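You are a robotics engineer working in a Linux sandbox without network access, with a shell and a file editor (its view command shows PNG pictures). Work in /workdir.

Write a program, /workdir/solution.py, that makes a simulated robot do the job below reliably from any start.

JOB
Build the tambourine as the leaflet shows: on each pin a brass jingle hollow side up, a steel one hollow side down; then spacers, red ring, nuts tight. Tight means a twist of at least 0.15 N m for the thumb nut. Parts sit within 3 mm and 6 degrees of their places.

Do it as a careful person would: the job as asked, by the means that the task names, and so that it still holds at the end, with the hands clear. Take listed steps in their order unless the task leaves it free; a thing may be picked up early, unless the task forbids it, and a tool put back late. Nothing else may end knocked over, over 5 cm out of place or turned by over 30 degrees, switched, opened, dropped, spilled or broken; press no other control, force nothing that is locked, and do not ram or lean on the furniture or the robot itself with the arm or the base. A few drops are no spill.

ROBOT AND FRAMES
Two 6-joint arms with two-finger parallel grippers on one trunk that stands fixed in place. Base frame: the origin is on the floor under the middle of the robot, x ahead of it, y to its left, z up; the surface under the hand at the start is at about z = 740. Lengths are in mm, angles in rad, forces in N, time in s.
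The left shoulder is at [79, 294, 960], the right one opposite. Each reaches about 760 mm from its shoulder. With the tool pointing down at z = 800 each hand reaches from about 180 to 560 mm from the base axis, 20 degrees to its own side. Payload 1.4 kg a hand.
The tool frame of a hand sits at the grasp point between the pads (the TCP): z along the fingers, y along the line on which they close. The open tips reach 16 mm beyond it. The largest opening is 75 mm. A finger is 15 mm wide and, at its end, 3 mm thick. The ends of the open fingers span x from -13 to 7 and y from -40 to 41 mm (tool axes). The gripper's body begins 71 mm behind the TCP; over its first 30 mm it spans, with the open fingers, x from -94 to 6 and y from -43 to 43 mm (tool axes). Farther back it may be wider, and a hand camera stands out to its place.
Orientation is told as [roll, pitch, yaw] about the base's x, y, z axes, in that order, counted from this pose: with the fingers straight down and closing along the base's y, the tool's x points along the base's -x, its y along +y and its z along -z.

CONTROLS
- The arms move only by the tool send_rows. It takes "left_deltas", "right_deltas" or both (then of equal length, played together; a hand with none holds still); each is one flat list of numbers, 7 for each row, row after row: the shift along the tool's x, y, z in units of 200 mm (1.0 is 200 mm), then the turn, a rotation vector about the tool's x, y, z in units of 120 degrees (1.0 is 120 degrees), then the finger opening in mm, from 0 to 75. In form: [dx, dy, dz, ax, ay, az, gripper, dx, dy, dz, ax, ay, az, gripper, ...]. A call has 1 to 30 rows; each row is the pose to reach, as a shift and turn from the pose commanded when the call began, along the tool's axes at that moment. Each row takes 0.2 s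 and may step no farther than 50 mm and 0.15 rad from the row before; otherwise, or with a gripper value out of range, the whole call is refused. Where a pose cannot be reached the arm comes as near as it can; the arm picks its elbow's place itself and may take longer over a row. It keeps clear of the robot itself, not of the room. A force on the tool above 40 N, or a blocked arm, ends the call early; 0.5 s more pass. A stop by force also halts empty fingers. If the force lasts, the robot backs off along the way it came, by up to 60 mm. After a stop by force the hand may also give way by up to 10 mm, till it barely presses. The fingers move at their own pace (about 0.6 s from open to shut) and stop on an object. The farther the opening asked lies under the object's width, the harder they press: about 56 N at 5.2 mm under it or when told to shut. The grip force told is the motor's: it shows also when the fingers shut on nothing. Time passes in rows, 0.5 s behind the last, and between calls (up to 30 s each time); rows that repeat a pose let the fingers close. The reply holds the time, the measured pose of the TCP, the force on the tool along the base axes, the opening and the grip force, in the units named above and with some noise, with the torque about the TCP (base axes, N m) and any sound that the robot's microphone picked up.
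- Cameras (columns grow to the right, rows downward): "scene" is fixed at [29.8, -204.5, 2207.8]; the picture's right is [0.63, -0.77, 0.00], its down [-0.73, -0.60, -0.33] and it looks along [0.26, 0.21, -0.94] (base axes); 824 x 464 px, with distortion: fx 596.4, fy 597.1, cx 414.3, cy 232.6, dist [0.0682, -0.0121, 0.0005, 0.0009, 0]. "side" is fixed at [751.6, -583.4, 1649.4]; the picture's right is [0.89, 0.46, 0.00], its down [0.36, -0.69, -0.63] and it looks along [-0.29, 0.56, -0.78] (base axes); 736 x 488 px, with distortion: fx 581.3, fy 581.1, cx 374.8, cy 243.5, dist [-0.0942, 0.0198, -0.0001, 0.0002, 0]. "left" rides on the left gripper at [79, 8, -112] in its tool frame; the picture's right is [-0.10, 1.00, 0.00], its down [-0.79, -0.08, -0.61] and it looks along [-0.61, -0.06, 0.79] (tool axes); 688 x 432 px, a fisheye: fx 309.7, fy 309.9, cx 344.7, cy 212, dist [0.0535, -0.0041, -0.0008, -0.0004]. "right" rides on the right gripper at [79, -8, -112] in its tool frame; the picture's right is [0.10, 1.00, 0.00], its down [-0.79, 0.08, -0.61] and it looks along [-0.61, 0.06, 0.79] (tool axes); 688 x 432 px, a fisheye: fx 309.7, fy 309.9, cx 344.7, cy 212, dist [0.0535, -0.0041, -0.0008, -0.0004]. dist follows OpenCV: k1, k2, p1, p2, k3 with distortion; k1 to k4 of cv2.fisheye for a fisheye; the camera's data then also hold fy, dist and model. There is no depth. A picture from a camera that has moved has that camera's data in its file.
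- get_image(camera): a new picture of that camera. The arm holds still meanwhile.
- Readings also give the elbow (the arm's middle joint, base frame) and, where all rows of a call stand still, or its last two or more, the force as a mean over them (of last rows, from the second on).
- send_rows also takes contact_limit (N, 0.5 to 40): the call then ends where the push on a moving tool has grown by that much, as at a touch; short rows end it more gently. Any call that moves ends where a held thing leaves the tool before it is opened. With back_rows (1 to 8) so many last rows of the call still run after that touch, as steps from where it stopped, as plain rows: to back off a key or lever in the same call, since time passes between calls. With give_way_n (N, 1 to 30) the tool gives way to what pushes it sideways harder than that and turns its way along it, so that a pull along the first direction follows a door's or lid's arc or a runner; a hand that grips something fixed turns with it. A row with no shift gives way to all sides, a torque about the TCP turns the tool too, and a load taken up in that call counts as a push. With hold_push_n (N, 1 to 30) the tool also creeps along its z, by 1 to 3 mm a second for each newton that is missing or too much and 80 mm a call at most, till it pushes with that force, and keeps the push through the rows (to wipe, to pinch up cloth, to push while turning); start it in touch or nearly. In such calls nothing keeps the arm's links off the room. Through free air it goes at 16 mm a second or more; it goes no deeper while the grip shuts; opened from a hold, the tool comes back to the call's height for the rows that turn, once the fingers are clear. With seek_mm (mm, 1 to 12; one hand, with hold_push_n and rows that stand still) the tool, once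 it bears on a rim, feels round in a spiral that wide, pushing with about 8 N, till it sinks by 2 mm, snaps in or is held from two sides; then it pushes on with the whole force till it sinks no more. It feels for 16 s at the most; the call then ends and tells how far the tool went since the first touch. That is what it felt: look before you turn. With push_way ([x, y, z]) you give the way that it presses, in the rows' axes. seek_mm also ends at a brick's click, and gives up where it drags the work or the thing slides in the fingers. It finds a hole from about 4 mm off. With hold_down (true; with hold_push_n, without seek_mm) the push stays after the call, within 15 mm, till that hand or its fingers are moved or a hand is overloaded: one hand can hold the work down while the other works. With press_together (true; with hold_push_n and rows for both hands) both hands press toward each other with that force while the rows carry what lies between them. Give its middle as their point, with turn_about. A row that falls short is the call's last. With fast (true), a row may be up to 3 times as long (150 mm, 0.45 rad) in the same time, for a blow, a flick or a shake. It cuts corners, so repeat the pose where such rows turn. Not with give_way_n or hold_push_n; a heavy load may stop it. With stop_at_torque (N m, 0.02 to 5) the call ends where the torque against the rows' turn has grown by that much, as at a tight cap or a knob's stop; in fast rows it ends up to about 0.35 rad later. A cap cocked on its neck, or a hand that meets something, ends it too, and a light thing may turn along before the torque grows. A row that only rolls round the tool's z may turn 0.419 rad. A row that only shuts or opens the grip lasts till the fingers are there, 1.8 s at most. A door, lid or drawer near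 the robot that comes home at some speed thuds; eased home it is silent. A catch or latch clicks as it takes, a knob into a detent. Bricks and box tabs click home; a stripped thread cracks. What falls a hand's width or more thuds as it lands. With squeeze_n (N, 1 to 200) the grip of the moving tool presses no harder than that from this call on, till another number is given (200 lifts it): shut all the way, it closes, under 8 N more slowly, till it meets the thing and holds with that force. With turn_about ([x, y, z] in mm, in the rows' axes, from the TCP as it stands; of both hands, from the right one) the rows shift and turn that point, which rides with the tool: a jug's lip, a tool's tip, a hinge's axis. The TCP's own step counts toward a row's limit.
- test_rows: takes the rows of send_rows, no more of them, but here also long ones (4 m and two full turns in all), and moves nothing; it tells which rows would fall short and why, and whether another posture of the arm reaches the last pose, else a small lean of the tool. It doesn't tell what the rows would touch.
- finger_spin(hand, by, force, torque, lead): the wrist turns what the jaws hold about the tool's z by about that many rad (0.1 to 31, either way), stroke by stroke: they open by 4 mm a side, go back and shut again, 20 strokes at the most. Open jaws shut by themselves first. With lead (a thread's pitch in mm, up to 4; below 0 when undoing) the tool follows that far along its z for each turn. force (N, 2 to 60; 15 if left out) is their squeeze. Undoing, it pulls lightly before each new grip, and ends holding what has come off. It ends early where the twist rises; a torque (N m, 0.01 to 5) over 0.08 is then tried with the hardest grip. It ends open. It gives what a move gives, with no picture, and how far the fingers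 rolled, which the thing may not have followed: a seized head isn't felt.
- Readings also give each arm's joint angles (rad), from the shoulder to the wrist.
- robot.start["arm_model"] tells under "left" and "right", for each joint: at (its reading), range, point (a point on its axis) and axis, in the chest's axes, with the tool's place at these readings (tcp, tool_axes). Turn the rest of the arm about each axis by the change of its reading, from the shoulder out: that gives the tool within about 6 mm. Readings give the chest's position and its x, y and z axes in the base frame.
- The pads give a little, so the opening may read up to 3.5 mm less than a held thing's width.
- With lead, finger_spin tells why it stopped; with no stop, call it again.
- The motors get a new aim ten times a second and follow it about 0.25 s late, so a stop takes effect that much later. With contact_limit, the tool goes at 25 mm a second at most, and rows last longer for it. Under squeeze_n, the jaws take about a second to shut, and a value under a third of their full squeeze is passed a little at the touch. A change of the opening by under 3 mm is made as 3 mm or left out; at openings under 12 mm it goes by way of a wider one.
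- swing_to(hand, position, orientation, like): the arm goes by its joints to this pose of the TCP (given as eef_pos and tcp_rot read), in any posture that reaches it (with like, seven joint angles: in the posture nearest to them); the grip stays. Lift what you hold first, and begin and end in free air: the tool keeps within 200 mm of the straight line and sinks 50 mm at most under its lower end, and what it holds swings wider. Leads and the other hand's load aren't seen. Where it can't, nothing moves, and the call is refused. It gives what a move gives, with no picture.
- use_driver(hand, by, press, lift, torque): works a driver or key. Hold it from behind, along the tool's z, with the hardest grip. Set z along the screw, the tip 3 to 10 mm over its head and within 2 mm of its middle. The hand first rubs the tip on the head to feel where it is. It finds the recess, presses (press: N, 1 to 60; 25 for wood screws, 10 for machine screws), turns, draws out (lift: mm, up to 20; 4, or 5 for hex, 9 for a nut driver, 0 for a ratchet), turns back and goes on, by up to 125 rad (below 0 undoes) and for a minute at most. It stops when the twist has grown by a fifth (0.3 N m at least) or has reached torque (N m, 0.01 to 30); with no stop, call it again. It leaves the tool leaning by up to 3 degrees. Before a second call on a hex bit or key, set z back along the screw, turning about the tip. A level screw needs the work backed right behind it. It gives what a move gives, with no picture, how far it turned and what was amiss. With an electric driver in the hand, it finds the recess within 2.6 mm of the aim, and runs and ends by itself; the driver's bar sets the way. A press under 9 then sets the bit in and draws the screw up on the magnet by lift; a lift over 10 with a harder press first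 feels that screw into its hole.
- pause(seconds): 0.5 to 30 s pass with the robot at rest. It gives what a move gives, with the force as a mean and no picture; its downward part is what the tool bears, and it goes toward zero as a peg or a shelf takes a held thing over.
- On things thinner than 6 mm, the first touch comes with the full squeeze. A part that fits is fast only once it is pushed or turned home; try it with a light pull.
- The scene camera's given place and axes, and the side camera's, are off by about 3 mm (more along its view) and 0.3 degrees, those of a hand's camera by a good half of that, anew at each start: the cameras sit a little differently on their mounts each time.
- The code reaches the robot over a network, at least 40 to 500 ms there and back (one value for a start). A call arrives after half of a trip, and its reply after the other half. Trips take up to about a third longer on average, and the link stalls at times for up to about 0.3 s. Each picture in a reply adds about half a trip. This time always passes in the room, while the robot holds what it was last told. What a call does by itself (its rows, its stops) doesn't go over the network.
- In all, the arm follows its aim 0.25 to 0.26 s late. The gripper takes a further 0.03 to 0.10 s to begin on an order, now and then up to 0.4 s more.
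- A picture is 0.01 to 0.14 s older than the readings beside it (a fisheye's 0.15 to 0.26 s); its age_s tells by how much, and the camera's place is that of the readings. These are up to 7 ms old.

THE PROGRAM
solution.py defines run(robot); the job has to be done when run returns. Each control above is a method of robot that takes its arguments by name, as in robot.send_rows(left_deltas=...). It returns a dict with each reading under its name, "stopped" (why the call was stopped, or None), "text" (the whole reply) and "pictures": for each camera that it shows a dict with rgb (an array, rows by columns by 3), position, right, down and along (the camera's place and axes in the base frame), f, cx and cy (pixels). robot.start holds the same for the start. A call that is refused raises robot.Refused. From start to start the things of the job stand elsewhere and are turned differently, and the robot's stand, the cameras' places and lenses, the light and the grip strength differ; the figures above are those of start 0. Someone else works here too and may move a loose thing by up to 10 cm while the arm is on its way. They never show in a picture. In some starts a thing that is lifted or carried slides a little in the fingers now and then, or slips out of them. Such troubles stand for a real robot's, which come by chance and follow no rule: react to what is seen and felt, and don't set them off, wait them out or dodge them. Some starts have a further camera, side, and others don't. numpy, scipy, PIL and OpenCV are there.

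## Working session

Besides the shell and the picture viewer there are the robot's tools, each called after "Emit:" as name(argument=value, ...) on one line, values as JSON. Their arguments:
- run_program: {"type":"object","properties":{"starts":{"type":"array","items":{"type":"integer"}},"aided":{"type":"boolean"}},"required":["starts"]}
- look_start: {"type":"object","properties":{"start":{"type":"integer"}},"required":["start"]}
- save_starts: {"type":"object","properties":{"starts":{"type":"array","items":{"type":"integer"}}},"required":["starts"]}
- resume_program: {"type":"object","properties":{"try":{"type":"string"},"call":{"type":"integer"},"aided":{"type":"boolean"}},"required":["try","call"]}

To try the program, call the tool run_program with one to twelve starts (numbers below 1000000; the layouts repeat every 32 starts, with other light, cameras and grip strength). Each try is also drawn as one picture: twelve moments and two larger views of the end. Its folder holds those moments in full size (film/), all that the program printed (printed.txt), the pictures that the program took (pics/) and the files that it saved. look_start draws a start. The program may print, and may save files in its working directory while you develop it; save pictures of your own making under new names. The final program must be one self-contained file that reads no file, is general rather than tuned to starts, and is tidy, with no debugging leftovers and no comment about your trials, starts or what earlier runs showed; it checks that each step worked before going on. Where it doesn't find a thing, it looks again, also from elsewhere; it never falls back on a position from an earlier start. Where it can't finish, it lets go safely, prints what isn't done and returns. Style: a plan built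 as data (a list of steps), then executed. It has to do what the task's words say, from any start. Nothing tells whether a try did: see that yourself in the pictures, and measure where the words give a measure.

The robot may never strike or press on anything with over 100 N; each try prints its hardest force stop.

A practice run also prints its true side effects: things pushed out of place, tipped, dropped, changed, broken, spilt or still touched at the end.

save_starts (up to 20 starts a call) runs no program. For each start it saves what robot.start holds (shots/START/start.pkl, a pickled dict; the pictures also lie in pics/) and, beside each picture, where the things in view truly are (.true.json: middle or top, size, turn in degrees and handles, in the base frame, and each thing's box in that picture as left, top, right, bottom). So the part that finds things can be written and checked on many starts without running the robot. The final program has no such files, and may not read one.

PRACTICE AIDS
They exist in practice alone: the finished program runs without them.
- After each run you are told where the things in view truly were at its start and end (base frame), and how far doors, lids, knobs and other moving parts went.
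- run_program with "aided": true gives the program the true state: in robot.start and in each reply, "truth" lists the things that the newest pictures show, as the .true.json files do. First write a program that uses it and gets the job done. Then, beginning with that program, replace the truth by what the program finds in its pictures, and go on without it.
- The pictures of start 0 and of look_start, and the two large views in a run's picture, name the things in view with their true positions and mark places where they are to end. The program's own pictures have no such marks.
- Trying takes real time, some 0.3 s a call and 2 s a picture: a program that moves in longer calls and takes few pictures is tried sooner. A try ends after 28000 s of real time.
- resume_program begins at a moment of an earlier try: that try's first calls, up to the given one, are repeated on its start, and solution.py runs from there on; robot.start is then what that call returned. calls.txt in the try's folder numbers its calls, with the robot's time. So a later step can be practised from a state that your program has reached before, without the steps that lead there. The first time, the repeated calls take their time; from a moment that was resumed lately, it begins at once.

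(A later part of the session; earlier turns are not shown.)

```bash
cd /workdir; cat src/60_job.py
```

```text
# ------------------------------------------------------------------------------- handling small parts

TIPS = np.array([[7.0, 0.0, 16.0], [-5.0, 0.0, 16.0]])  # the corners of the fingertips
PAD = np.array([-1.0, 0.0, 10.0])  # about where the fingers hold things
LEANS = np.arange(0, 0.99, 0.06)
LEAST_LEAN, MOST_LEAN = -0.6, 0.84  # between these the hand stays well clear of the mat that its fingertips touch
THREADING_LEAN = {"brass jingle": 0.61, "steel jingle": 0.61, "spacer": 0.31, "nut": 0.01}  # the most that will do
TURNS, CROSSWISE = np.arange(-1.8, 1.81, 0.2), np.array([-1.6, -1.4, -1.2, 1.2, 1.4, 1.6])
WIDE = 9, 7, 5, 3, 2, 2
PECKS = ((0, 0), (0, 0), (-2.2, 0), (2.2, 0), (-1.1, 1.9), (1.1, -1.9), (1.1, 1.9), (-1.1, -1.9), (0, 0), (-4.2, 0),
         (4.2, 0))
# How a small part lies: its pose, how far below its origin the fingertips are to reach, whether they meet the
# ground there, and whether it is still where it was kept.
Lying = namedtuple("Lying", "kind pose depth grounded kept")


def standing(kind, place):
    """A part as it is kept: a jingle on its board, anything else on the mat."""
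    depth = PARTS[kind].stored
    return Lying(kind, Pose(at_height(place, TABLE + BOARD * ("jingle" in kind) + depth)), depth, True, True)


def moved(lying, origin):
    return lying._replace(pose=Pose(origin, lying.pose.R))


def low_tip(R):
    """The lower corner of the fingertips."""
    return TIPS[(TIPS @ R[2]).argmin()]


def grip_point(up, depth):
    """The middle of the line on which the fingers meet a wall, their tips so deep below it; up: in the tool's axes."""
    x = np.linspace(-9, 7, 33)
    z = ((TIPS @ up).min() + depth - up[0] * x) / up[2]
    on = z < TIPS[0, 2]
    return np.array([x[on].mean(), 0, z[on].mean()])


def upright(pose):
    return pose.R[2, 2] > 0.5


def footing(pose):
    """The axes in which a grip on a part is planned: its own, turned up, or upright ones if it lies on its side."""
    axis = pose.R[:, 2]
    return tilted(np.sign(axis[2]) * axis) if abs(axis[2]) > 0.5 else np.eye(3)


def hand_at(lying, R):
    """The tool's place for taking a part."""
    return lying.pose.t - R @ grip_point(footing(lying.pose)[:, 2] @ R, lying.depth)


def at_stretch(arm, lying):
    """How to take a part at the very end of the arm's reach, and the attitude: leaning till the camera meets the mat."""
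    lean = np.clip(0.86 + (gap(lying.pose.t, arm.shoulder) - 693) / 195, 0.8, 0.99)
    depth = max(lying.depth - max(0, 145 * (lean - 0.945)), 1)
    return lying._replace(depth=depth), attitude(bearing(lying.pose.t - arm.shoulder), lean)


def way_down(kind, axis):
    """For a part held with this axis (in the tool's axes): the lean that puts it down most nearly upright, the
    quarter turns that it then lacks, and the angle through which it has to settle by itself.
    """
    for quarters in (0, 1, -1, 2):
        lean = wrap(np.arctan2(-axis[0], -axis[2]) - quarters * np.pi / 2, np.pi if kind == "spacer" else 2 * np.pi)
        if LEAST_LEAN - 0.3 < lean < MOST_LEAN + 0.3:
            break
    allowed = np.clip(lean, LEAST_LEAN, MOST_LEAN)
    return allowed, quarters, abs(lean - allowed)


def jaws_for(kind):
    return 2 * PARTS[kind].radius + 20


def lean_of(R):
    return np.arccos(np.clip(abs(R[2, 2]), 0, 1))


def carried(frame, pose):
    """The base frame's pose of what has this pose in the frame (position, axes)."""
    return Pose(frame[0] + frame[1] @ pose.t, frame[1] @ pose.R, pose.share, pose.count)


def within(frame, pose):
    """A pose told in the frame (position, axes)."""
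    return carried((-frame[1].T @ frame[0], frame[1].T), pose)


def see_lying(view, lying, slack, trust):
    """The pose of a part that lies about so, give or take the slack; trust: in the height that its size suggests."""
    kind, (origin, axes) = lying.kind, (lying.pose.t, lying.pose.R)
    sight, best = (origin - view.p) / norm(origin - view.p), Pose(origin, axes)
    for deeper in (0, 1.5, -1.5):
        start = Pose(origin + deeper * slack * sight, axes)
        trial = see_part(view, kind, start, [0.01 if lying.grounded else 0.04] * 2 + [0.05] + [slack] * 3, WIDE)
        if trial.share > best.share + 0.05 and abs((trial.t - origin) @ sight) < 5 + slack:
            best = trial
        if best.share > 0.85:
            break
    if best.share < 0.75 and kind == "nut" and lean_of(axes) < 0.1:  # its wall may merge with its shadow
        face = fit(view, lambda eye: wall_outline(eye, NUT.radius, None, NUT.half, 1.1), nut_edge, Pose(origin),
                   [0.01, 0.01, 0.01, slack, slack, 0.5], (14, *WIDE))
        best = max(best, face, key=lambda pose: pose.share)
    if best.share < 0.6 and kind in BODIES and lean_of(axes) > 1:
        share, place = silhouette_match(view, kind, lying.pose)
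        best = Pose(place, axes, min(share, 0.6))
    elif best.share < 0.6 and not lying.kept:
        eye = eye_marks(view, lying.pose, *EYES[kind], reach=7.0)
        if eye:
            best = adjust(view, *join(*eye), lying.pose, lying.pose, np.array([1e-4] * 3 + [7, 7, 0.01]), 3.0)[0]
            best.share = 0.6
    say("   lying", round(best.share, 2), best.count, best.t - origin)  # DEV
    best.t = on_sight_line(view, best.t, origin[2] + trust * (best.t[2] - origin[2]))
    return best


def see_in_hand(view, kind, held, midline_known):
    """The pose in the tool's frame of a part that was held so; it may have slid or turned between the fingers.

    One picture tells little of the part's distance, so it is free to shift one way only: across the line
    of sight, or down where it has slid.
    """
    down, view, steel = -view.tool[1][2], view.told_in(view.tool), kind == "steel jingle"
    trust = 0.9 if steel else 0.4  # in the hole rather than the outline: steel mirrors what is near
    aside = 0.002 if steel and midline_known else 0.4

    def seen_from(start, way, spread, tilting):
        frame = np.zeros(3), turn([0, -np.arctan2(way[2], way[0]), 0])
        seen, start = view.told_in(frame), within(frame, start)
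        pose = see_part(seen, kind, start, [tilting, tilting, 0.02, spread, aside, 0.05], (4, 3, 2, 2))
        eye = eye_marks(seen, pose, *EYES[kind])
        if eye:
            spread = np.array([1e-4, 1e-4, 1e-4, 3, 7 * aside, 0.01])
            centred = adjust(seen, *join(*eye), pose, pose, spread, 3.0)[0]
            if norm(centred.t - pose.t) < 2 * trust:
                pose.t, pose.share = pose.t + trust * (centred.t - pose.t), pose.share + 0.4
        return carried(frame, pose)

    across = np.cross([0, 1, 0], held.t - view.p)
    best = first = seen_from(held, across, 0.7, 0.002 if steel else 0.02)
    if first.share < 0.7:
        for slide, tilt in itertools.product((0, 2.5, -2.5, 5, -5, 8), (0, -0.15, 0.15, -0.35, 0.35)):
            trial = seen_from(Pose(held.t + slide * down, turn([0, tilt, 0]) @ held.R), down, 1.5, 0.04)
            trial.share -= 0.3 * abs(tilt)
            best = trial if trial.share > max(best.share, first.share + 0.25) else best
    return best


class Handwork(Bench):
    """Taking, putting down and threading jingles, spacers and nuts."""

    def __init__(self, robot):
        super().__init__(robot)
        # How much farther from the camera than was reckoned the parts in each hand have been.
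        self.depth_errors = {(arm.side, kind): [0.0] for arm in self.arms for kind in PARTS}
        self.depth_error = 0.0
        self.second_try = False  # whether a step that goes wrong may go on with what the hand holds

    def grasp_attitude(self, arm, lying, lean, opening, turns=TURNS):
        """The cost of the best attitude with this lean for taking or putting down a part, and that attitude."""
        origin = lying.pose.t
        around = self.obstacles(origin, origin, origin[2] - lying.depth)
        facing, options = bearing(origin - arm.shoulder), [(np.inf, 9, None)]
        for turned in turns:
            R = footing(lying.pose) @ attitude(facing + turned, lean)
            p, axis = hand_at(lying, R), lying.pose.R[:, 2] @ R
            q = arm.at_ease(p, R, 0.12) if abs(axis[1]) < 0.15 else None
            if q is not None and q[2] > 1.0 - abs(lean):  # a stretched elbow lands badly; leaning spares it
                crowding, (_, quarters, settling) = arm.crowding(q, opening, around), way_down(lying.kind, axis)
                if crowding < (12 if lying.kept else 25):
                    options.append((crowding + abs(turned) + arm.shuns(p, R) + 30 * abs(axis[1])
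                                    + 50 * (abs(quarters) + settling), turned, R))
        return min(options)[::2]

    def post_attitude(self, arm, kind, index, lean, worst=8.0):
        """The best attitude with this lean for putting a part on a post, or None."""
        part = PARTS[kind]
        origin = self.ring.post(index, part.tip - part.mouth)
        rim = self.ring.t + BOLT_CIRCLE * ray(np.arange(36) * np.pi / 18) + BLACK_HEIGHT * UP
        worth = np.exp(-norm(rim - origin, axis=1) / 120)
        around = self.obstacles(origin, origin, origin[2] - part.stored - part.sink - 3)
        facing, options = bearing(origin - arm.shoulder), []
        for turned in np.arange(-1.8, 1.81, 0.15):
            R = attitude(facing + turned, lean)
            p = origin - R @ grip_point(R[2], part.stored)
            q = arm.at_ease(p - 7 * UP, R, 1.6 / worst)
            if q is not None:
                roll = norm(np.linalg.pinv(arm.rates(q, PAD)[:, FINE])[2, :2])
                cost = (arm.crowding(q, 2 * part.radius + 10, around) + 60 * roll
                        - 0.5 * worth @ arm.would_see(rim, p + 20 * UP, R) - 3 * turned * (kind == "nut"))
                options += [(cost + 0.5 * arm.shuns(p, R), turned, R)] if roll < 0.05 and cost < worst else []
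        return min(options)[2] if options else None

    def easiest_grasp(self, arm, lying, index=None):
        """The cost of the easiest attitude for taking a part, and that attitude; with an index, for that post."""
        best = np.inf, None
        if index is None:
            leans = LEANS if upright(lying.pose) else [*LEANS[::2], LEAST_LEAN + 0.1, LEAST_LEAN]
        else:
            leans = LEANS[LEANS < THREADING_LEAN[lying.kind]] if upright(lying.pose) else []
        for lean in leans:
            if 25 * abs(lean) < best[0]:
                cost, R = self.grasp_attitude(arm, lying, lean, jaws_for(lying.kind))
                if cost + 25 * abs(lean) < best[0] and (
                        index is None or self.post_attitude(arm, lying.kind, index, lean) is not None):
                    best = cost + 25 * abs(lean), R
        return best

    def close_in(self, arm, lying, index):
        """Look at a kept part from just above it. Gives how it lies, and the attitude for taking it."""
        kind = lying.kind
        for _ in range(4):
            place, R = lying.pose.t, self.easiest_grasp(arm, lying, index)[1]
            if R is None and index is None and 660 < gap(place, arm.shoulder) < 742:
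                lying, R = at_stretch(arm, lying)
            if R is None:
                raise Trouble(f"the {kind} at {np.round(place)} is out of reach")
            if not lying.kept:
                return lying, R
            arm.follow(arm.route(arm.upward(arm.reach(arm.within_reach(hand_at(lying, R), R), R), 35)[-1]), grip=75)
            view = arm.look()
            starts = [place] + [spotted for spotted, _ in spot(view, kind, place, 24.0, 0.15)[:1]]
            seen = max((see_lying(view, standing(kind, start), 7.0, 0.5) for start in starts),
                       key=lambda pose: pose.share)
            t = truth_of(view, kind, place)  # DEV
            say("  fetch", arm.side, kind, np.round(place[:2]), "lean", round(lean_of(R), 2), round(seen.share, 2), seen.count, seen.t - place, t and seen.t - t["centre"])  # DEV
            self.forget(kind, place)
            if seen.share > 0.45:
                self.loose[kind].append(at_height(seen.t, TABLE))
                return moved(lying, seen.t), R
            self.note(view, place, 130.0, [kind])
            near = [known for known in self.loose[kind] if gap(known, place) < (24 if "jingle" in kind else 130)]
            if not near:
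                break
            lying = standing(kind, min(near, key=lambda known: gap(known, place)))
        self.mirages[kind].append(place)
        raise Trouble(f"the {kind} is not where it was seen")

    def straddle(self, arm, lying, R):
        """Bring the open fingers down on both sides of a part, a little short of their depth. Gives how it lies."""
        misses = []
        for slack in (2.0, 2.3, 2.6, 2.9, 3.2, 3.5):
            goal = arm.within_reach(hand_at(lying, R) - 0.7 * sum(misses) / (len(misses) + 1), R)
            above = arm.pose(arm.arc(arm.reach(goal, R), 4))
            arm.approach(*above, grip=jaws_for(lying.kind))
            misses.append(arm.pose()[0] - above[0])
            seen = see_lying(arm.look(), lying, 4.0, 0.3 if lying.grounded else 0.6)
            if seen.share < 0.35:
                self.mirages[lying.kind].append(lying.pose.t)
                raise Trouble(f"the {lying.kind} does not show between the fingers")
            lying = lying._replace(pose=Pose(seen.t, lying.pose.R if lying.grounded else tilted(seen.R[:, 2])))
            goal = arm.within_reach(hand_at(lying, R), R)
            landing = arm.pose(arm.arc(arm.q, goal[2] - arm.pose()[0][2]))[0]
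            say("  around", landing - goal)  # DEV
            if gap(landing, goal) < 1.2 * slack:
                return lying
        raise Trouble(f"the fingers do not come to rest round the {lying.kind}")

    def touch_down(self, arm, lying):
        """Lower the fingertips to the ground, which tells how high the part lies. Gives its pose in the hand."""
        tip, ground = low_tip(arm.pose()[1]), lying.pose.t[2] - lying.depth
        arm.set_grip(2 * PARTS[lying.kind].radius + 6, 2)
        give = max(1.0, gap(lying.pose.t, arm.shoulder) / 480) ** 2  # the farther out, the softer the arm
        for beyond in (8, 14) if lying.grounded else (1,):
            arm.dip(tip, ground - give * beyond, relax=True, step=2.5 * give)
            if arm.point(tip)[2] > ground - give * (beyond - 3.5):
                break
        higher = arm.point(tip)[2] - ground
        say("  touch %.1f" % higher, arm.force)  # DEV
        if higher > 6:
            raise Trouble(f"the fingers are held up beside the {lying.kind}")
        view = arm.look()
        if not lying.grounded:
            return within(view.tool, see_lying(view, lying, 3.0, 0.6))
        felt = moved(lying, lying.pose.t + higher * UP)
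        seen = see_lying(view, felt, 3.0, 1.0)
        arm.rises += [seen.t[2] - felt.pose.t[2]] * bool(seen.share > 0.75 and lean_of(view.tool[1]) < 0.7)
        seen.t = on_sight_line(view, seen.t, felt.pose.t[2] + 0.8 * sum(arm.rises) / (len(arm.rises) + 0.5))
        return within(view.tool, seen)

    def fetch(self, arm, lying, index=None):
< truncated lines 287-333 >
...e = up @ held.R[:, 2]
        depth = max(part.radius * np.sqrt(1 - min(rise ** 2, 1)) + max(part.fallen * rise, -part.half * rise),
                    ((held.t - TIPS) @ up).max())
        for place in self.free_places(arm, keep_off, lean):
            R = self.grasp_attitude(arm, Lying(kind, Pose(place + depth * UP), depth, True, True), lean,
                                    2 * part.radius + 12, CROSSWISE if quarters else TURNS)[1]
            if R is not None:
                break
        else:
            raise Trouble(f"there is no place to put the {kind} down")
        say("  put", kind, place, "lean %.2f" % lean, quarters, "depth %.1f" % depth, "heading %.2f" % (bearing(-R[:, 0]) - bearing(place - arm.shoulder)))  # DEV
        self.make_room_for(arm)
        arm.approach(place + (depth + 5) * UP - R @ held.t, R)
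        arm.dip(held.t, TABLE + depth - 4, step=2.5)
        if "jingle" in kind and abs(quarters) == 1:
            self.topple(arm, quarters * ray(bearing(R[:, 0])))
        self.lost_at = place = at_height(arm.point(held.t), TABLE)
        self.let_go(arm)
        if "jingle" in kind or abs(rise) < 0.97 or quarters:
            return None
        self.astray[kind] -= 1
        self.loose[kind].append(place)
        return standing(kind, place)

    @staticmethod
    def topple(arm, way):
        """Lay a jingle that stands on its edge over this way; it pivots between the fingers."""
        (p, R), radius, path = arm.pose(), PARTS[arm.held[0]].radius, [arm.q]
        arm.set_grip(0, 2, squeeze_n=15)
        for angle in np.linspace(0.1, 1.15, 12):
            path += arm.line(p + radius * (np.sin(angle) * way + (np.cos(angle) - 1) * UP), R, 9, path[-1])
        arm.follow(path, settle=0, press=4)

    def nearest_arm(self, place):
        return min(self.arms, key=lambda arm: gap(arm.shoulder, place))

    def peeks(self, arm, place, low=False):
        """Pictures of a place from close by and from different sides, from above or from low down."""
        self.make_room_for(arm)
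        facing, views = bearing(place - arm.shoulder), []
        leans, height = (LEANS[12:15], 38) if low else (LEANS, 62 + 12 * self.capped)
        for turned in (1.4, 0, -1.4) if low else (0.8, 0, -0.8):
            for lean, share in itertools.product(leans, (1, 0.6, 0.3)):
                R = attitude(facing + share * turned, lean)
                p = at_height(place, TABLE + height) - R @ PAD
                q = arm.at_ease(p, R, 0.1, 8)
                if q is not None and arm.crowding(q, 75, self.obstacles(place)) < 5:
                    arm.approach(p, R, grip=75)
                    views.append(arm.look())
                    record(peek=low, place=place, call=CALLS[0], p=views[-1].p, R=views[-1].R, tool=views[-1].tool, opening=75, truth=views[-1].truth)  # DEV
                    break
        return views

    def accounted(self, kind):
        """The places of the parts of a kind that are where they were kept or where they belong."""
        return self.loose[kind] + [self.ring.post(index, 0) for index in range(9) if kind in self.fitted[index]]

    def inspect_block(self, kind, place, views):
        """How a spacer or a nut lies that these pictures show near a place, or None."""
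        places = [spotted for view in views for spotted, _ in spot(view, kind, place, 40.0, 0.1)[:1]]
        if not places:
            return None
        pose = fallen_block(views, kind, np.median(places, axis=0))
        if kind == "nut" and abs(pose.R[2, 2]) > 0.5:
            place = at_height(pose.t, TABLE)  # which way up it is shows only from low down
            pose = fallen_block(self.peeks(self.nearest_arm(place), place, low=True) or views, kind, place)
        lying = Lying(kind, pose, pose.t[2] - TABLE, True, False)
        seen = max((see_lying(view, lying, 5.0, 0.3) for view in views), key=lambda seen: seen.share)
        say("  inspected", round(seen.share, 2), pose.t, pose.R[:, 2] * 100)  # DEV
        return moved(lying, seen.t) if seen.share > (0.7 if upright(pose) else 0.5) else None

    def inspect(self, kind, place):
        """How a part lies that may have fallen near a place, or None if there is none."""
        views, part = self.peeks(self.nearest_arm(place), place), PARTS[kind]
        if views and "jingle" not in kind:
            return self.inspect_block(kind, place, views)
        pose = fallen_jingle(views, kind, place, self.accounted(kind)) if views else None
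        say("  inspected", pose and (round(pose.share, 2), pose.t, pose.R[:, 2] * 100), views and truth_of(views[0], kind, place))  # DEV
        if pose is None:
            return None
        depth = part.fallen if upright(pose) else JINGLE_HEIGHT - part.fallen
        if lean_of(pose.R) < 0.1 and pose.t[2] < TABLE + depth + 6.5:
            return Lying(kind, Pose(at_height(pose.t, TABLE + depth), tilted(np.sign(pose.R[2, 2]) * UP)), depth, True, False)
        pose.t[2] = max(pose.t[2] - 3 * (kind == "steel jingle"), TABLE + depth + part.radius * lean_of(pose.R) / 2)
        return Lying(kind, pose, min(pose.t[2] - TABLE, 9), False, False)

    def fallen_part(self, kind):
        """Search for a part that has fallen. Gives how it lies, or None."""
        self.overview()
        alike = {"spacer": ["spacer", "steel jingle"]}.get(kind, [kind])
        known = [(place, PARTS[other].radius + 6) for other in alike for place in self.accounted(other)]
        places = spot_fallen(self.views, kind, known + [(place, 25) for place in self.mirages[kind]])
        say("  fallen", [(np.round(place[:2]).tolist(), round(float(score), 2)) for place, score in places[:4]])  # DEV
        for place, _ in sorted(places, key=lambda one: gap(one[0], self.lost_at) / 600 - one[1])[:3] + [(self.lost_at, 0)]:
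            lying = self.inspect(kind, place)
            if lying:
                return lying
            self.mirages[kind].append(place)
        return None

    def ring_past(self, arm, view):
        """The tambourine's pose from a picture in which the held part hides some of it, or None."""
        part, held = PARTS[arm.held[0]], carried(view.tool, arm.held[1])
        view.cover(view.free, held.place(np.vstack([
            (part.radius + 1) * ray(np.arange(12) * np.pi / 6) + z * UP for z in (-part.half - 1, part.half + 2)])), 2)
        return self.see_ring(view)

    def measure(self, arm, index):
        """From one picture: the held part's mouth (tool frame), the post's tip, and the line of sight."""
        view = arm.look()
        kind, held = arm.held[0], see_in_hand(view, *arm.held, arm.midlines)
        say("    held", round(held.share, 2), held.count, held.t, turn_of(view.tool[1] @ held.R)[:2] * 57.3)  # DEV
        if held.share < 0.35:
            raise Trouble(f"the {kind} does not show between the fingers")
        arm.held = kind, held
        arm.midlines += [held.t[1]] * bool(kind != "steel jingle" and held.share > 0.8)
        seen, ring = carried(view.tool, held), self.ring_past(arm, view) or self.lose_ring()
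        mouth = seen.place(PARTS[kind].mouth * UP)
        sight = (mouth - view.p) / norm(mouth - view.p)
        a, b = truth_of(view, kind, mouth), truth_of(view, "pin ring", mouth)  # DEV
        record(arm=arm.side, kind=kind, index=index, call=CALLS[0], p=view.p, R=view.R, tool=view.tool, opening=arm.opening, seen=seen, ring=ring, fitted=[list(f) for f in self.fitted], a=a, b=b, capped=self.capped)  # DEV
        if a and b and gap(a["centre"], mouth) < 20:  # DEV
            e = (seen.t - ring.post(index, 0)) - (np.array(a["centre"]) - at_height(b["centre"], 740) - (self.ring.post(index, 0) - self.ring.t))  # DEV
            h = ray(bearing(sight))  # DEV
            say("    TRUTH", kind, np.array([e @ h, e @ np.cross(UP, h), e[2]]), round(np.degrees(np.arccos(-sight[2]))))  # DEV
        p, R = view.tool
        return R.T @ (mouth + self.depth_error * sight - p), ring.post(index, PARTS[kind].tip), sight

    def hover(self, arm, index):
        """Hold the part level over a post, so that the wrist alone can line it up. Gives what measure does."""
        kind, held = arm.held
        part = PARTS[kind]
        attitudes = (self.post_attitude(arm, kind, index, max(lean_of(held.R) + more, 0), worst)
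                     for worst in (8, 14) for more in (0, -0.04, 0.04, -0.08, 0.08))
        R = next((R for R in attitudes if R is not None), None)
        if R is None:
            raise Trouble(f"post {index} is out of reach")
        self.make_room_for(arm)
        mouth, tip = held.place(part.mouth * UP), self.ring.post(index, part.tip)
        for _ in range(4):
            touch = arm.reach(tip - R @ mouth, R)
            arm.approach(*arm.pose(arm.arc(touch, 22, mouth)), drop=15)
            mouth, tip, sight = self.measure(arm, index)
            axis = R @ arm.held[1].R[:, 2]
            say("   hover", (arm.swing_onto(mouth, tip) - arm.q)[FINE] * 1000, arm.point(mouth) - tip)  # DEV
            if axis[2] < np.cos(0.09):
                R = turn(np.cross(axis, UP)) @ R
            elif (np.abs(arm.swing_onto(mouth, tip) - arm.q)[4:] < [0.04, 0.18]).all():
                break
        return mouth, tip, sight

    def thread(self, arm, index):
        """Bring the held part's hole over the tip of a post and down onto it, feeling about if it bears on it."""
        kind, part, sunk = arm.held[0], PARTS[arm.held[0]], False
        mouth, tip, sight = self.hover(arm, index)
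        for forth, across in PECKS:
            ahead, aside = ray(bearing(sight)), ray(bearing(sight) + np.pi / 2)
            arm.line_up(mouth, tip + forth * ahead + across * aside)
            for push in (9, 13):
                arm.dip(mouth, tip[2] - push)
                e = arm.point(mouth) - tip  # DEV
                say("   dip", push, np.array([e @ ahead, e @ aside, e[2]]), arm.force)  # DEV
                if arm.adrift or not 1.5 < tip[2] - arm.point(mouth)[2] < part.sink + 0.8:
                    break
            view = arm.look()
            expected = carried(view.tool, arm.held[1])
            seen = see_part(view, kind, expected, [0.02, 0.02, 0.01, 0.7, 0.7, 0.7], (3, 2, 2))
            offset = arm.point(mouth) - tip
            say("   contact", np.array([offset @ ahead, offset @ aside, offset[2]]), round(seen.share, 2), seen.count, seen.t - expected.t, "depth %.1f" % self.depth_error)  # DEV
            if kind == "nut" and offset[2] < -7.5:
                self.lose_ring()
            if offset[2] < -part.sink and norm(offset[:2]) < 7:
                if sunk or (seen.share > 0.25 and norm(seen.t - expected.t) < 1.8):
                    self.depth_errors[arm.side, kind].append(self.depth_error)
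                    return
                sunk = True
            elif arm.adrift:
                arm.shunned += [arm.pose()] * 3
                mouth, tip, sight = self.hover(arm, index)
                continue
            elif -part.sink < offset[2] < 7:
                self.depth_error += 0.9 * offset[2]
            arm.dip(mouth, tip[2] + 14, relax=True)
            before = arm.held[1].t
            mouth, tip, sight = self.measure(arm, index)
            sunk &= norm(arm.held[1].t - before) < 1.5
            if arm.pose()[1][2] @ arm.held[1].R[:, 2] < np.cos(0.14):
                mouth, tip, sight = self.hover(arm, index)
        raise Trouble(f"the {kind} does not go onto post {index}")

    def shows_on(self, view, kind, index):
        """Whether a picture from a hand shows the part on the post."""
        seat = Pose((self.see_ring(view) or self.ring).post(index, NUT_STARTED if kind == "nut" else PARTS[kind].seat))
        seen = see_part(view, kind, seat, [0.05, 0.05, 0.01, 3, 3, 1.5], WIDE)
        t = truth_of(view, kind, seat.t)  # DEV
        say("  seated", kind, index, round(seen.share, 2), seen.count, seen.t - seat.t, "brass %.2f" % coverage(view, "brass", seat, 8, 19), t and (t["centre"], t["tilt"], t["foot_top_z"]))  # DEV
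        if kind == "steel jingle":
            return coverage(view, "brass", seat, 8, 19) < 0.06
        if kind == "spacer":
            return seen.share > 0.62 and gap(seen.t, seat.t) < 4
        return seen.share > 0.4 and norm(seen.t - seat.t) < 6

    def fell_into_place(self, kind, index):
        """Whether a part that has gone astray is on its post after all."""
        if not self.astray[kind] or any(arm.held for arm in self.arms):
            return False
        post = self.ring.post(index, 0)
        views = self.peeks(self.nearest_arm(post), post)
        return 2 * sum(self.shows_on(view, kind, index) for view in views) > len(views)

    def next_part(self, arm, kind):
        """How the kept part of a kind lies that is nearest to an arm."""
        place = self.find(arm, kind)
        if all(gap(place, one) > 25 for one in self.mirages[kind]):
            return standing(kind, place)
        self.forget(kind, place)
        lying = self.inspect(kind, place)
        if lying is None:
            raise Trouble(f"no {kind} is to be found")
        return lying

    def take_for(self, kind, index):
        """Pick up a part for a post, a fallen one first. One that lies wrongly or awkwardly is put down better first."""
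        arms = (self.right, self.left) if "jingle" in kind else (self.left,)
        lying = self.fallen_part(kind) if self.astray[kind] else None
        for _ in range(6):
            parts = [lying or self.next_part(arm, kind) for arm in arms]
            costs = [self.easiest_grasp(arm, one, index)[0] + 4 * (arm is self.left) for arm, one in zip(arms, parts)]
            if min(costs) < np.inf:
                arm = arms[np.argmin(costs)]
                self.fetch(arm, parts[np.argmin(costs)], index)
                return arm
            arm = min(self.arms, key=lambda arm: (self.easiest_grasp(arm, parts[0])[0], gap(arm.shoulder, parts[0].pose.t)))
            self.fetch(arm, parts[0])
            lying = self.put_down(arm, [self.ring.t]) or self.inspect(kind, self.lost_at)
            if lying is None:
                raise Trouble(f"the {kind} does not show where it was put down")
        raise Trouble(f"no {kind} can be taken so that it goes on post {index}")

    def note_fitted(self, kind, index):
        self.fitted[index].append(kind)
        self.astray[kind] -= 1

    def slip_on(self, kind, index):
        """Put a jingle or a spacer on a post."""
        if not self.fell_into_place(kind, index):
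            arm = self.right if self.right.held else self.left if self.left.held else self.take_for(kind, index)
            self.thread(arm, index)
            if kind == "spacer":
                p, R = arm.pose()
                arm.move(p - 12 * UP, R, 4, settle=1)
            self.let_go(arm)
            arm.rise(10, settle=3)
            if not self.shows_on(arm.look(), kind, index):
                raise Trouble(f"the {kind} is not on post {index}")
        self.note_fitted(kind, index)
```

```bash
cd /workdir; sed -n 284,336p src/60_job.py
```

```text
        return within(view.tool, seen)

    def fetch(self, arm, lying, index=None):
        """Pick up a part; with an index, in such a way that it can go on that post."""
        kind = lying.kind
        self.make_room_for(arm)
        lying, R = self.close_in(arm, lying, index)
        lying = self.straddle(arm, lying, R)
        held = self.touch_down(arm, lying)
        arm.set_grip(0, squeeze_n=40)
        say("  closed", arm.opening, held.t)  # DEV
        if abs(arm.opening - 2 * PARTS[kind].radius + 1) > 3:
            arm.set_grip(jaws_for(kind))
            raise Trouble(f"the fingers missed the {kind}")
        arm.held = kind, Pose([held.t[0], np.median(arm.midlines or [0]), held.t[2]], held.R)
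        self.depth_error, self.second_try = np.mean(self.depth_errors[arm.side, kind]), index is not None
        if lying.kept:
            self.forget(kind, lying.pose.t)
            self.bosses += [at_height(lying.pose.t, TABLE)] * ("jingle" in kind)
        self.astray[kind] = max(self.astray[kind] + lying.kept, 1)
        arm.rise(16, 6)

    def let_go(self, arm, by=12.0):
        """Open the fingers a little and draw the hand away upward."""
        arm.shift(np.zeros(6), hold=0)
        arm.set_grip(arm.opening + by, 4)
        arm.held = None
        arm.rise(30, 10)

    def free_places(self, arm, keep_off, lean):
        """Bare places where the hand may put down its part so that it is easy to take again, the best first."""
        taker, (points, room) = arm if "jingle" in arm.held[0] else self.left, self.room()

        def beyond(centre, reach):
            return norm(points[..., :2] - centre[:2], axis=2) - reach

        faults = [55 - room, 300 - points[..., 0], np.abs(points[..., 1]) - 520, beyond(taker.shoulder, 440) / 4,
                  beyond(arm.shoulder, 440 + 240 * max(lean, 0))] + [-beyond(centre, 165) for centre in keep_off]
        cost = beyond(arm.pose()[0], 0) + 20 * np.clip(faults, 0, None).sum(0)
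        for _ in range(25):
            place = at_height(points[np.unravel_index(cost.argmin(), cost.shape)], TABLE)
            cost[norm(points[..., :2] - place[:2], axis=2) < 45] = np.inf
            yield place

    def put_down(self, arm, keep_off=()):
        """Put the small part that the hand holds on the mat, as nearly upright as can be. Gives how it lies."""
        kind, held = arm.held
        part, (lean, quarters, _) = PARTS[kind], way_down(kind, held.R[:, 2])
        up = attitude(0, lean)[2]
        rise = up @ held.R[:, 2]
        depth = max(part.radius * np.sqrt(1 - min(rise ** 2, 1)) + max(part.fallen * rise, -part.half * rise),
                    ((held.t - TIPS) @ up).max())
        for place in self.free_places(arm, keep_off, lean):
```

```bash
cd /workdir; cat src/70_rings.py src/80_nuts.py
```

```text
# ------------------------------------------------------------------------------ handling the two rings

HOME = np.array([343.0, 38.0, TABLE])  # where both hands reach every post of the ring
BETWEEN_POSTS = (np.arange(9) + 0.5) * POST_STEP
HOLES = BOLT_CIRCLE * ray(np.array(STUDS) * POST_STEP)


def hand_for(held, pose):
    """The tool's pose at which what it holds has this pose."""
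    R = pose.R @ held.R.T
    return pose.t - R @ held.t, R


class Ringwork(Handwork):
    """Moving the rings, and putting the red one on."""

    def __init__(self, robot):
        super().__init__(robot)
        self.lifted_from = None

    def ring_grips(self, pose):
        """Ways of holding a ring by its wall (its pose in the left hand), the easiest first."""
        arm, around, options = self.left, self.obstacles(pose.t, pose.t), []
        for angle, side in itertools.product(BETWEEN_POSTS, (1, -1)):
            for lean in LEANS[::2]:
                R = attitude(pose.yaw + angle + side * np.pi / 2, lean)
                p = pose.place(BOLT_CIRCLE * ray(angle) + (2 + R[2] @ (PAD - low_tip(R))) * UP) - R @ PAD
                q = arm.at_ease(p, R, 0.12)
                if q is not None:
                    cost = arm.crowding(q, 46, around) + 8 * lean + 0.5 * abs(q[5])
                    options += [(cost + arm.shuns(p, R), within((p, R), pose))] * bool(cost < 20)
                    break
        return [grip for _, grip in sorted(options, key=lambda option: option[0])]

    def lift_ring(self, kind, pose, grip):
        """Take a ring by its wall and lift it."""
        arm = self.left
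        outline, test, marks = self.ring_model() if kind == "pin ring" else (RED_OUTLINE, red_edge, hole_marks)
        p, R = hand_for(grip, pose)
        self.make_room_for(arm)
        arm.follow(arm.route(arm.upward(arm.reach(p, R), 45)[-1]), grip=75)
        seen = fit(arm.look(), outline, test, pose, [0.005, 0.005, 0.03, 6, 6, 4], (12, 6, 3, 2, 2), extra=marks)
        say("  lift", kind, round(seen.share, 2), seen.count, seen.t - pose.t, "lean", round(lean_of(R), 2))  # DEV
        if seen.share < 0.55 or seen.count < 30:
            raise Trouble(f"the {kind} is not where it was")
        pose = Pose(seen.t, level(seen).R)
        p, R = hand_for(grip, pose)
        for _ in range(3):
            arm.approach(p + UP, R, grip=48)
            if np.abs(arm.pose()[0] - p - UP).max() < 2:
                break
        arm.dip(low_tip(R), pose.t[2] - 2, relax=True, step=2.5)
        say("  tips", arm.point(low_tip(R))[2] - pose.t[2], arm.force)  # DEV
        held = within(arm.pose(), pose)
        arm.set_grip(0, squeeze_n=200)
        say("  closed", arm.opening)  # DEV
        if abs(arm.opening - RING_OUT + RING_IN + 1) > 3:
            self.let_go(arm, 30)
            raise Trouble(f"the fingers missed the {kind}")
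        arm.held, self.lifted_from = (kind, held), pose
        self.second_try = True
        self.forget(kind, pose.t)
        arm.rise(18, 6)

    def lay_ring(self, goal):
        """Lay the ring that the left hand holds on the mat. Gives its pose there."""
        arm, grip = self.left, self.left.held[1]
        p, R = hand_for(grip, goal)
        arm.approach(p + 6 * UP, R, learn=False)
        arm.dip(np.zeros(3), p[2] - 3, step=2.5)
        pose = level(carried(arm.pose(), grip))
        self.let_go(arm, 22)
        return pose

    def clear_place(self, pose, dislike):
        """The least disliked place to which a ring can be moved; small parts that lie there are put aside."""
        small = [(kind, place) for kind in ("spacer", "nut") for place in self.loose[kind]]
        points, room = self.room([(pose.t, 125)] + [(place, 30) for _, place in small])
        cost = dislike(points) + 10 * np.clip(122 - room, 0, None)
        for _, place in small:
            cost += 25 * (norm(points[..., :2] - place[:2], axis=2) < 150)
        home = at_height(points[np.unravel_index(cost.argmin(), cost.shape)], TABLE)
        say("home", home, cost.min())  # DEV
        for kind, place in small:
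            if gap(place, home) < 150:
                self.fetch(self.left, standing(kind, place))
                self.put_down(self.left, [home, pose.t, self.ring.t])
        return home

    def carry_ring(self, kind, pose, home):
        """Move a ring to a bare place, one stud or wide hole pointing ahead if it can be; gives its new pose."""
        arm = self.left
        for grip in self.ring_grips(pose):
            options = []
            for twist in np.arange(-3, 3.1, 0.15):
                goal = Pose(home, turn(twist * UP) @ pose.R)
                q = arm.at_ease(*hand_for(grip, goal), 0.2)
                if q is not None:
                    askew = abs(wrap(goal.yaw - 0.2, 3 * POST_STEP))
                    options.append((arm.crowding(q, 40, self.obstacles(home, pose.t)) + abs(twist) + 6 * askew,
                                    twist, goal))
            if options and min(options)[0] < 9:
                break
        else:
            raise Trouble(f"the {kind} is out of reach")
        self.lift_ring(kind, pose, grip)
        return self.lay_ring(min(options)[2])

    def learn_ring(self):
        self.overview()
        self.ring = self.study(self.left, 4, 6.0)
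        self.loose["pin ring"] = []

    def bring_ring_home(self):
        """Move the pin ring to where both hands reach its posts."""
        self.note(self.look_down(self.left, HOME + [0, 90, 0]), HOME, 300.0, ["spacer", "nut"])
        home = self.clear_place(self.ring, lambda points: norm((points - HOME)[..., :2] * [1.0, 0.8], axis=2)
                                + 10 * np.clip(HOME[0] - 5 - points[..., 0], 0, None))
        self.ring_lost = True
        self.ring = turned_like(self.carry_ring("pin ring", self.ring, home), 0.2, 3 * POST_STEP)
        self.ring_lost = False

    def learn_arm(self, side):
        arm = self.left if side == "left" else self.right
        self.ring = self.study(arm, 7, 4.0 if side == "left" else 1.5)

    def capping_turn(self, grip):
        """With the red ring held so: (cost, number of posts by which to turn it onto the studs), or None."""
        arm, options = self.left, []
        rim = self.ring.t + BOLT_CIRCLE * ray(np.arange(18) * np.pi / 9) + RED_SEAT * UP
        for posts in STUDS:
            p, R = hand_for(grip, Pose(self.ring.t + STUD_TOP * UP, self.ring.R @ turn(posts * POST_STEP * UP)))
            q = arm.at_ease(p, R, 0.2)
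            if q is not None:
                options.append((arm.crowding(q, 40, []) - arm.would_see(rim, p, R).sum(), posts))
        return min(options) if options and min(options)[0] < 0 else None

    def take_red_ring(self):
        """Pick up the red ring with the hand upright; if it lies too far off for that, bring it nearer first."""
        arm = self.left
        for _ in range(2):
            pose = self.locate(arm, "red ring", self.find(arm, "red ring"))
            grips = [(self.capping_turn(grip), grip) for grip in self.ring_grips(pose) if lean_of(grip.R) < 0.3]
            grips = [(how[0] + 10 * lean_of(grip.R) + arm.shuns(*hand_for(grip, pose)), grip)
                     for how, grip in grips if how]
            if grips:
                return self.lift_ring("red ring", pose, min(grips, key=lambda option: option[0])[1])
            self.overview()
            home = self.clear_place(pose, lambda points: (
                0.3 * norm(points - pose.t, axis=2) + 3 * np.clip(330 - points[..., 0], 0, None)
                + 3 * np.clip(norm((points - arm.shoulder)[..., :2], axis=2) - 430, 0, None)
                + 10 * np.clip(235 - norm(points - self.ring.t, axis=2), 0, None)))
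            self.loose["red ring"] = [self.carry_ring("red ring", pose, home).t]
        raise Trouble("the red ring cannot be taken upright")

    def see_red_ring(self):
        """A picture from the left hand, and the pose in it of the red ring that the hand holds."""
        arm = self.left
        view = arm.look()
        red = fit(view, RED_OUTLINE, red_edge, carried(view.tool, arm.held[1]), [0.05, 0.05, 0.05, 4, 4, 4],
                  (16, 9, 5, 3, 2, 2), extra=hole_marks)
        say("    red", round(red.share, 2), red.count, len(hole_marks(view, red)), within(view.tool, red).t - arm.held[1].t, turn_of(within(view.tool, red).R @ arm.held[1].R.T) * 57.3, "tilt", red.R[:2, 2] * 57.3)  # DEV
        if red.share < 0.6 or red.count < 50:
            raise Trouble("the red ring does not show in the hand")
        arm.held = "red ring", within(view.tool, red)
        return view, red

    def ring_below(self):
        """The tambourine's pose from a picture past the held red ring, its studs in the order of the wide holes."""
        view, red = self.see_red_ring()
        for angle in np.arange(24) * np.pi / 12:
            view.cover(view.free, red.place(np.array([
                r * ray(angle + more) + z * UP for r in (RING_IN, RING_OUT + 1) for more in (0, np.pi / 12)
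                for z in (0, RED_HEIGHT)])), 2)
        ring = self.see_ring(view, covered=True) or self.lose_ring()
        a, b = truth_of(view, "top ring", red.t), truth_of(view, "pin ring", red.t)  # DEV
        record(arm='left', kind="red ring", call=CALLS[0], p=view.p, R=view.R, tool=view.tool, opening=22, seen=red, ring=ring, fitted=[list(f) for f in self.fitted], a=a, b=b, capped=False)  # DEV
        if a and b:  # DEV
            say("    TRUTH red", red.place(5 * UP) - ring.place(23 * UP) - (np.array(a["centre"]) - b["centre"]), round(np.degrees(wrap(red.yaw - ring.yaw - np.radians(a["yaw"] - b["yaw"]), 3 * POST_STEP)), 1), a["tilt"])  # DEV
        return turned_like(Pose(ring.t, ring.R), red.yaw, 3 * POST_STEP)

    def cap(self):
        """Put the red ring on, its wide holes over the studs."""
        arm = self.left
        if not arm.held:
            self.take_red_ring()
        how = self.capping_turn(arm.held[1])
        if how is None:
            raise Trouble("the red ring cannot be held over the studs")
        below = Pose(self.ring.t, self.ring.R @ turn(how[1] * POST_STEP * UP))
        self.make_room_for(arm)
        for attempt in range(14):
            touch = arm.reach(*hand_for(arm.held[1], Pose(below.place(STUD_TOP * UP), below.R)))
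            arm.approach(*arm.pose(arm.arc(touch, 16 if attempt else 30, arm.held[1].t)), drop=15)
            below = self.ring_below()
            holes, tips = arm.held[1].place(HOLES), below.place(HOLES + STUD_TOP * UP)
            q = arm.swing_onto(holes, tips)
            misses = arm.point(holes, q) - tips
            say("   hover", (q - arm.q)[FINE] * 1000, misses.ravel())  # DEV
            if norm(misses[:, :2], axis=1).max() > 0.55 + 0.04 * attempt or np.abs(misses[:, 2]).max() > 2:
                continue
            arm.line_up(holes, tips)
            say("   lined", (arm.point(holes, arm.swing_onto(holes, tips, [1])) - tips).ravel())  # DEV
            for push in (10, 14):
                arm.dip(arm.held[1].t, tips[:, 2].mean() - push)
                depths = (tips - self.see_red_ring()[1].place(HOLES))[:, 2]
                say("   dipped", push, depths, (arm.point(arm.held[1].place(HOLES)) - below.place(HOLES))[:, :2].ravel(), arm.force)  # DEV
                if not 1.0 < depths.min() < 4:
                    break
            if depths.min() >= 4:
                break
            arm.dip(arm.held[1].t, tips[:, 2].mean() + 14, relax=True)
        else:
            raise Trouble("the red ring does not go onto the studs")
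        arm.move(*hand_for(arm.held[1], Pose(below.place((RED_SEAT - 2) * UP), below.R)), 3)
        say("   lowered", (self.see_red_ring()[1].place(HOLES) - below.place(HOLES)).ravel(), arm.force)  # DEV
        self.let_go(arm, 20)
        self.capped = True

    def see_cap(self):
        """The tambourine's pose as the red ring on it shows it: raised and tilted where that is not down."""
        arm = self.left
        outline, test, marks = self.ring_model()
        for p, R in self.viewpoints(arm, self.ring.t)[:3]:
            arm.approach(p, R, grip=75)
            view = arm.look()
            pose = fit(view, outline, test, self.ring, [0.05, 0.05, 0.03, 5, 5, 6], (12, 7, 4, 3, 2, 2), extra=marks)
            say("   capped", round(pose.share, 2), pose.count, len(marks(view, pose)), pose.t - self.ring.t, turn_of(pose.R @ self.ring.R.T) * 57.3, truth_of(view, "top ring", pose.t))  # DEV
            if pose.share > 0.55:
                self.ring = level(pose)
                return pose
        self.lose_ring()

    def press_on(self, point, force):
        """Press down on a point with the shut fingers of the left hand."""
        arm, facing = self.left, bearing(point - self.left.shoulder)
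        around = self.obstacles(point, floor=TABLE + RED_SEAT + RED_HEIGHT)
        poses = [(point - R @ TIPS.mean(0), R) for lean in LEANS for turned in (0, 0.6, -0.6, 1.2, -1.2)
                 for R in [attitude(facing + turned, lean)]]
        for p, R in poses:
            q = arm.at_ease(p, R, 0.12)
            if q is not None and arm.crowding(q, 8, around) < 3:
                arm.approach(p + 4 * UP, R, grip=8)
                for share in (0.5, 1.0):
                    arm.follow([arm.arc(arm.q, -5)] * 4, settle=0, press=share * force)
                    say("   pressed", arm.point(TIPS.mean(0)) - point, arm.force)  # DEV
                arm.shift(np.zeros(6), hold=0)
                return arm.rise(30, 10)
        raise Trouble(f"the left hand cannot press at {np.round(point)}")

    def seat_cap(self):
        """See that the red ring lies level on the spacers; a side that stands high is pressed down."""
        for force, slack in ((8, 2.5), (14, 3.0), (20, 3.5), (20, 4.5), (0, 4.5)):
            pose = self.see_cap()
            tops = pose.place(BOLT_CIRCLE * ray(BETWEEN_POSTS) + (RED_SEAT + RED_HEIGHT) * UP)
            heights = tops[:, 2] - TABLE - RED_SEAT - RED_HEIGHT
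            if heights.min() < -4.5 and np.ptp(heights) > 5:
                break
            if heights.max() < slack:
                return
            if force:
                self.press_on(tops[heights.argmax()], force)
        raise Trouble("the red ring does not lie on the spacers")


# ----------------------------------------------------------------------------------------- the nuts

NUT_IN_HAND = np.array([0.0, 0.0, 13.0])
TIGHT = 0.33  # twist (N m) to be read at the wrist; this allows for what the joints' friction adds


def heading_of(arm):
    return bearing(-arm.pose()[1][:, 0])


def clockwise(start, end):
    """The clockwise turn from one heading to another."""
    return (start - end + 1) % (2 * np.pi) - 1


class Nutwork(Ringwork):
    """Screwing the nuts down, stroke by stroke."""

    def __init__(self, robot):
        super().__init__(robot)
        self.tight = set()

    def see_nut(self, index, height):
        """Where a picture from the left hand shows the nut on a stud, and its height; it was about this high."""
        view = self.left.look()
        ring = self.see_ring(view) or self.lose_ring()
        for start, loose in itertools.product((height, NUT.seat, NUT.seat + 3, NUT_STARTED + 3), (False, True)):
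            seen = see_part(view, "nut", Pose(ring.post(index, start)), *(
                ([0.1, 0.1, 0.01, 1, 1, 2], WIDE) if loose else ([0.01, 0.01, 0.01, 0.2, 0.2, 2], (4, 3, 2, 2))))
            say("   nut", round(seen.share, 2), seen.count, seen.t - ring.post(index, 0), within(view.tool, seen).t, ring.t, "yaw %.1f" % np.degrees(ring.yaw))  # DEV
            if seen.share > 0.6:
                return seen.t, seen.t[2] - ring.t[2]
        if not coverage(view, "dark", Pose(ring.post(index, STUD_TOP + 6)), 4, 9) > 0.6:
            self.fitted[index].remove("nut")
            self.astray["nut"] += 1
        raise Trouble(f"no nut shows on stud {index}")

    def stroke_range(self, centre):
        """The first and the last heading of the longest stroke that the left hand can make about a nut."""
        arm, runs = self.left, [[]]
        facing = bearing(centre - arm.shoulder)
        for heading in facing + np.arange(1.8, -1.81, -0.1):
            R = attitude(heading, 0)
            q = arm.at_ease(centre - R @ NUT_IN_HAND, R, 0.07, 6)
            if q is not None and arm.crowding(q, 44, []) < 3:
                runs[-1].append(heading)
            else:
                runs.append([])
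        run = max(runs, key=len)
        if len(run) < 6:
            raise Trouble("a nut is out of reach")
        return run[0], run[-1]

    def grip_nut(self, index, centre, height, heading):
        """Shut the left hand on the nut on a stud. Gives the nut's place and its height as they are seen."""
        arm, R = self.left, attitude(heading, 0)
        for slack in (1.0, 1.1, 1.2, 1.3, 1.4, 1.5):
            arm.approach(centre - R @ NUT_IN_HAND, R, drop=12, grip=44)
            centre, height = self.see_nut(index, height)
            if (np.abs(within(arm.pose(), Pose(centre)).t - NUT_IN_HAND) < slack * np.array([2.5, 3, 3.5])).all():
                arm.set_grip(0, squeeze_n=200)
                if abs(arm.opening - 2 * NUT.radius + 1) > 3:
                    break
                return centre, height
        raise Trouble(f"the fingers miss the nut on stud {index}")

    def turn_nut(self, local, last, press, drag=0.0):
        """Turn the held nut, bearing on it, till the hand has the last heading; tells if it met resistance."""
        arm = self.left
        path = arm.circle(arm.point(local), clockwise(heading_of(arm), last), drag - UP)
        arm.follow([arm.q] * 2, settle=0, press=press)
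        stopped = not path or arm.follow(path, settle=0, press=press, stop_at_torque=0.14)["stopped"]
        say("   stroke", len(path), press, drag, arm.force, arm.torque * 100, bool(stopped))  # DEV
        return stopped

    def tighten(self, local, last):
        """Turn the held nut on in small steps, pressing so that the tambourine stays; tells if it got tight."""
        arm, twists = self.left, [0.0]
        for q in arm.circle(arm.point(local), max(clockwise(heading_of(arm), last), 0), np.zeros(3), 0.1):
            arm.follow([q], settle=0, press=14)
            arm.play([arm.aim] * 3)
            twists.append(arm.torque[2])
            say("   twist %.2f %.0f" % (twists[-1], 1000 * (arm.q - q)[5]), arm.force, arm.point(local) - arm.point(local, q))  # DEV
            if np.mean(twists[-2:]) > TIGHT:
                return True
            if sum(twist > 0.2 for twist in twists) > 5:
                return np.median(twists[-4:]) > 0.8 * TIGHT
        return False

    def release_nut(self, local, heading):
        """Let go of a nut on its stud and lift the hand, turning it back to this heading."""
        arm = self.left
        arm.shift(np.zeros(6), hold=1)
        arm.set_grip(44, 3)
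        arm.follow(arm.circle(arm.point(local), -clockwise(heading, heading_of(arm)), 14 * UP, 0.28), settle=0,
                   fast=True)

    def start_nut(self, index):
        """Set a nut on a stud and give it its first turn."""
        arm = self.left
        if self.fell_into_place("nut", index):
            return self.note_fitted("nut", index)
        if not arm.held:
            self.take_for("nut", index)
        first, last = self.stroke_range(self.ring.post(index, NUT_STARTED))
        self.thread(arm, index)
        local, arm.held = arm.held[1].t * [1, 0, 1], None
        self.note_fitted("nut", index)
        self.turn_nut(local, last, 6)
        self.release_nut(local, first)

    def fasten(self, index):
        """Screw a nut onto a stud till it is tight. The strokes also keep the stud where the hand turns freely."""
        arm = self.left
        if "nut" not in self.fitted[index]:
            self.start_nut(index)
        self.make_room_for(arm)
        centre, heights = self.ring.post(index, NUT_STARTED), [NUT_STARTED]
        keep = centre - max(0.0, gap(centre, arm.shoulder) - 440) * ray(bearing(centre - arm.shoulder))
        while len(heights) < 11 or np.median(heights[-3:]) < np.median(heights[-10:-7]) - 1:
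            first, last = self.stroke_range(centre)
            centre, height = self.grip_nut(index, centre, heights[-1], first)
            heights.append(height)
            local = within(arm.pose(), Pose(centre)).t * [1, 0, 1]
            if height < NUT.seat + 2.5:
                tight = (index in self.tight or self.turn_nut(local, last, 10)) and self.tighten(local, last)
                if tight:
                    self.tight.add(index)
                    return self.release_nut(local, heading_of(arm))
            elif height < NUT_STARTED - 1.5 and gap(keep, centre) > 10:
                self.turn_nut(local, last, 1.5, at_height(keep - centre, 0) * min(0.7, 8 / gap(keep, centre)))
            else:
                self.turn_nut(local, last, 6)
            self.release_nut(local, first)
        raise Trouble(f"the nut on stud {index} does not get tight")
```

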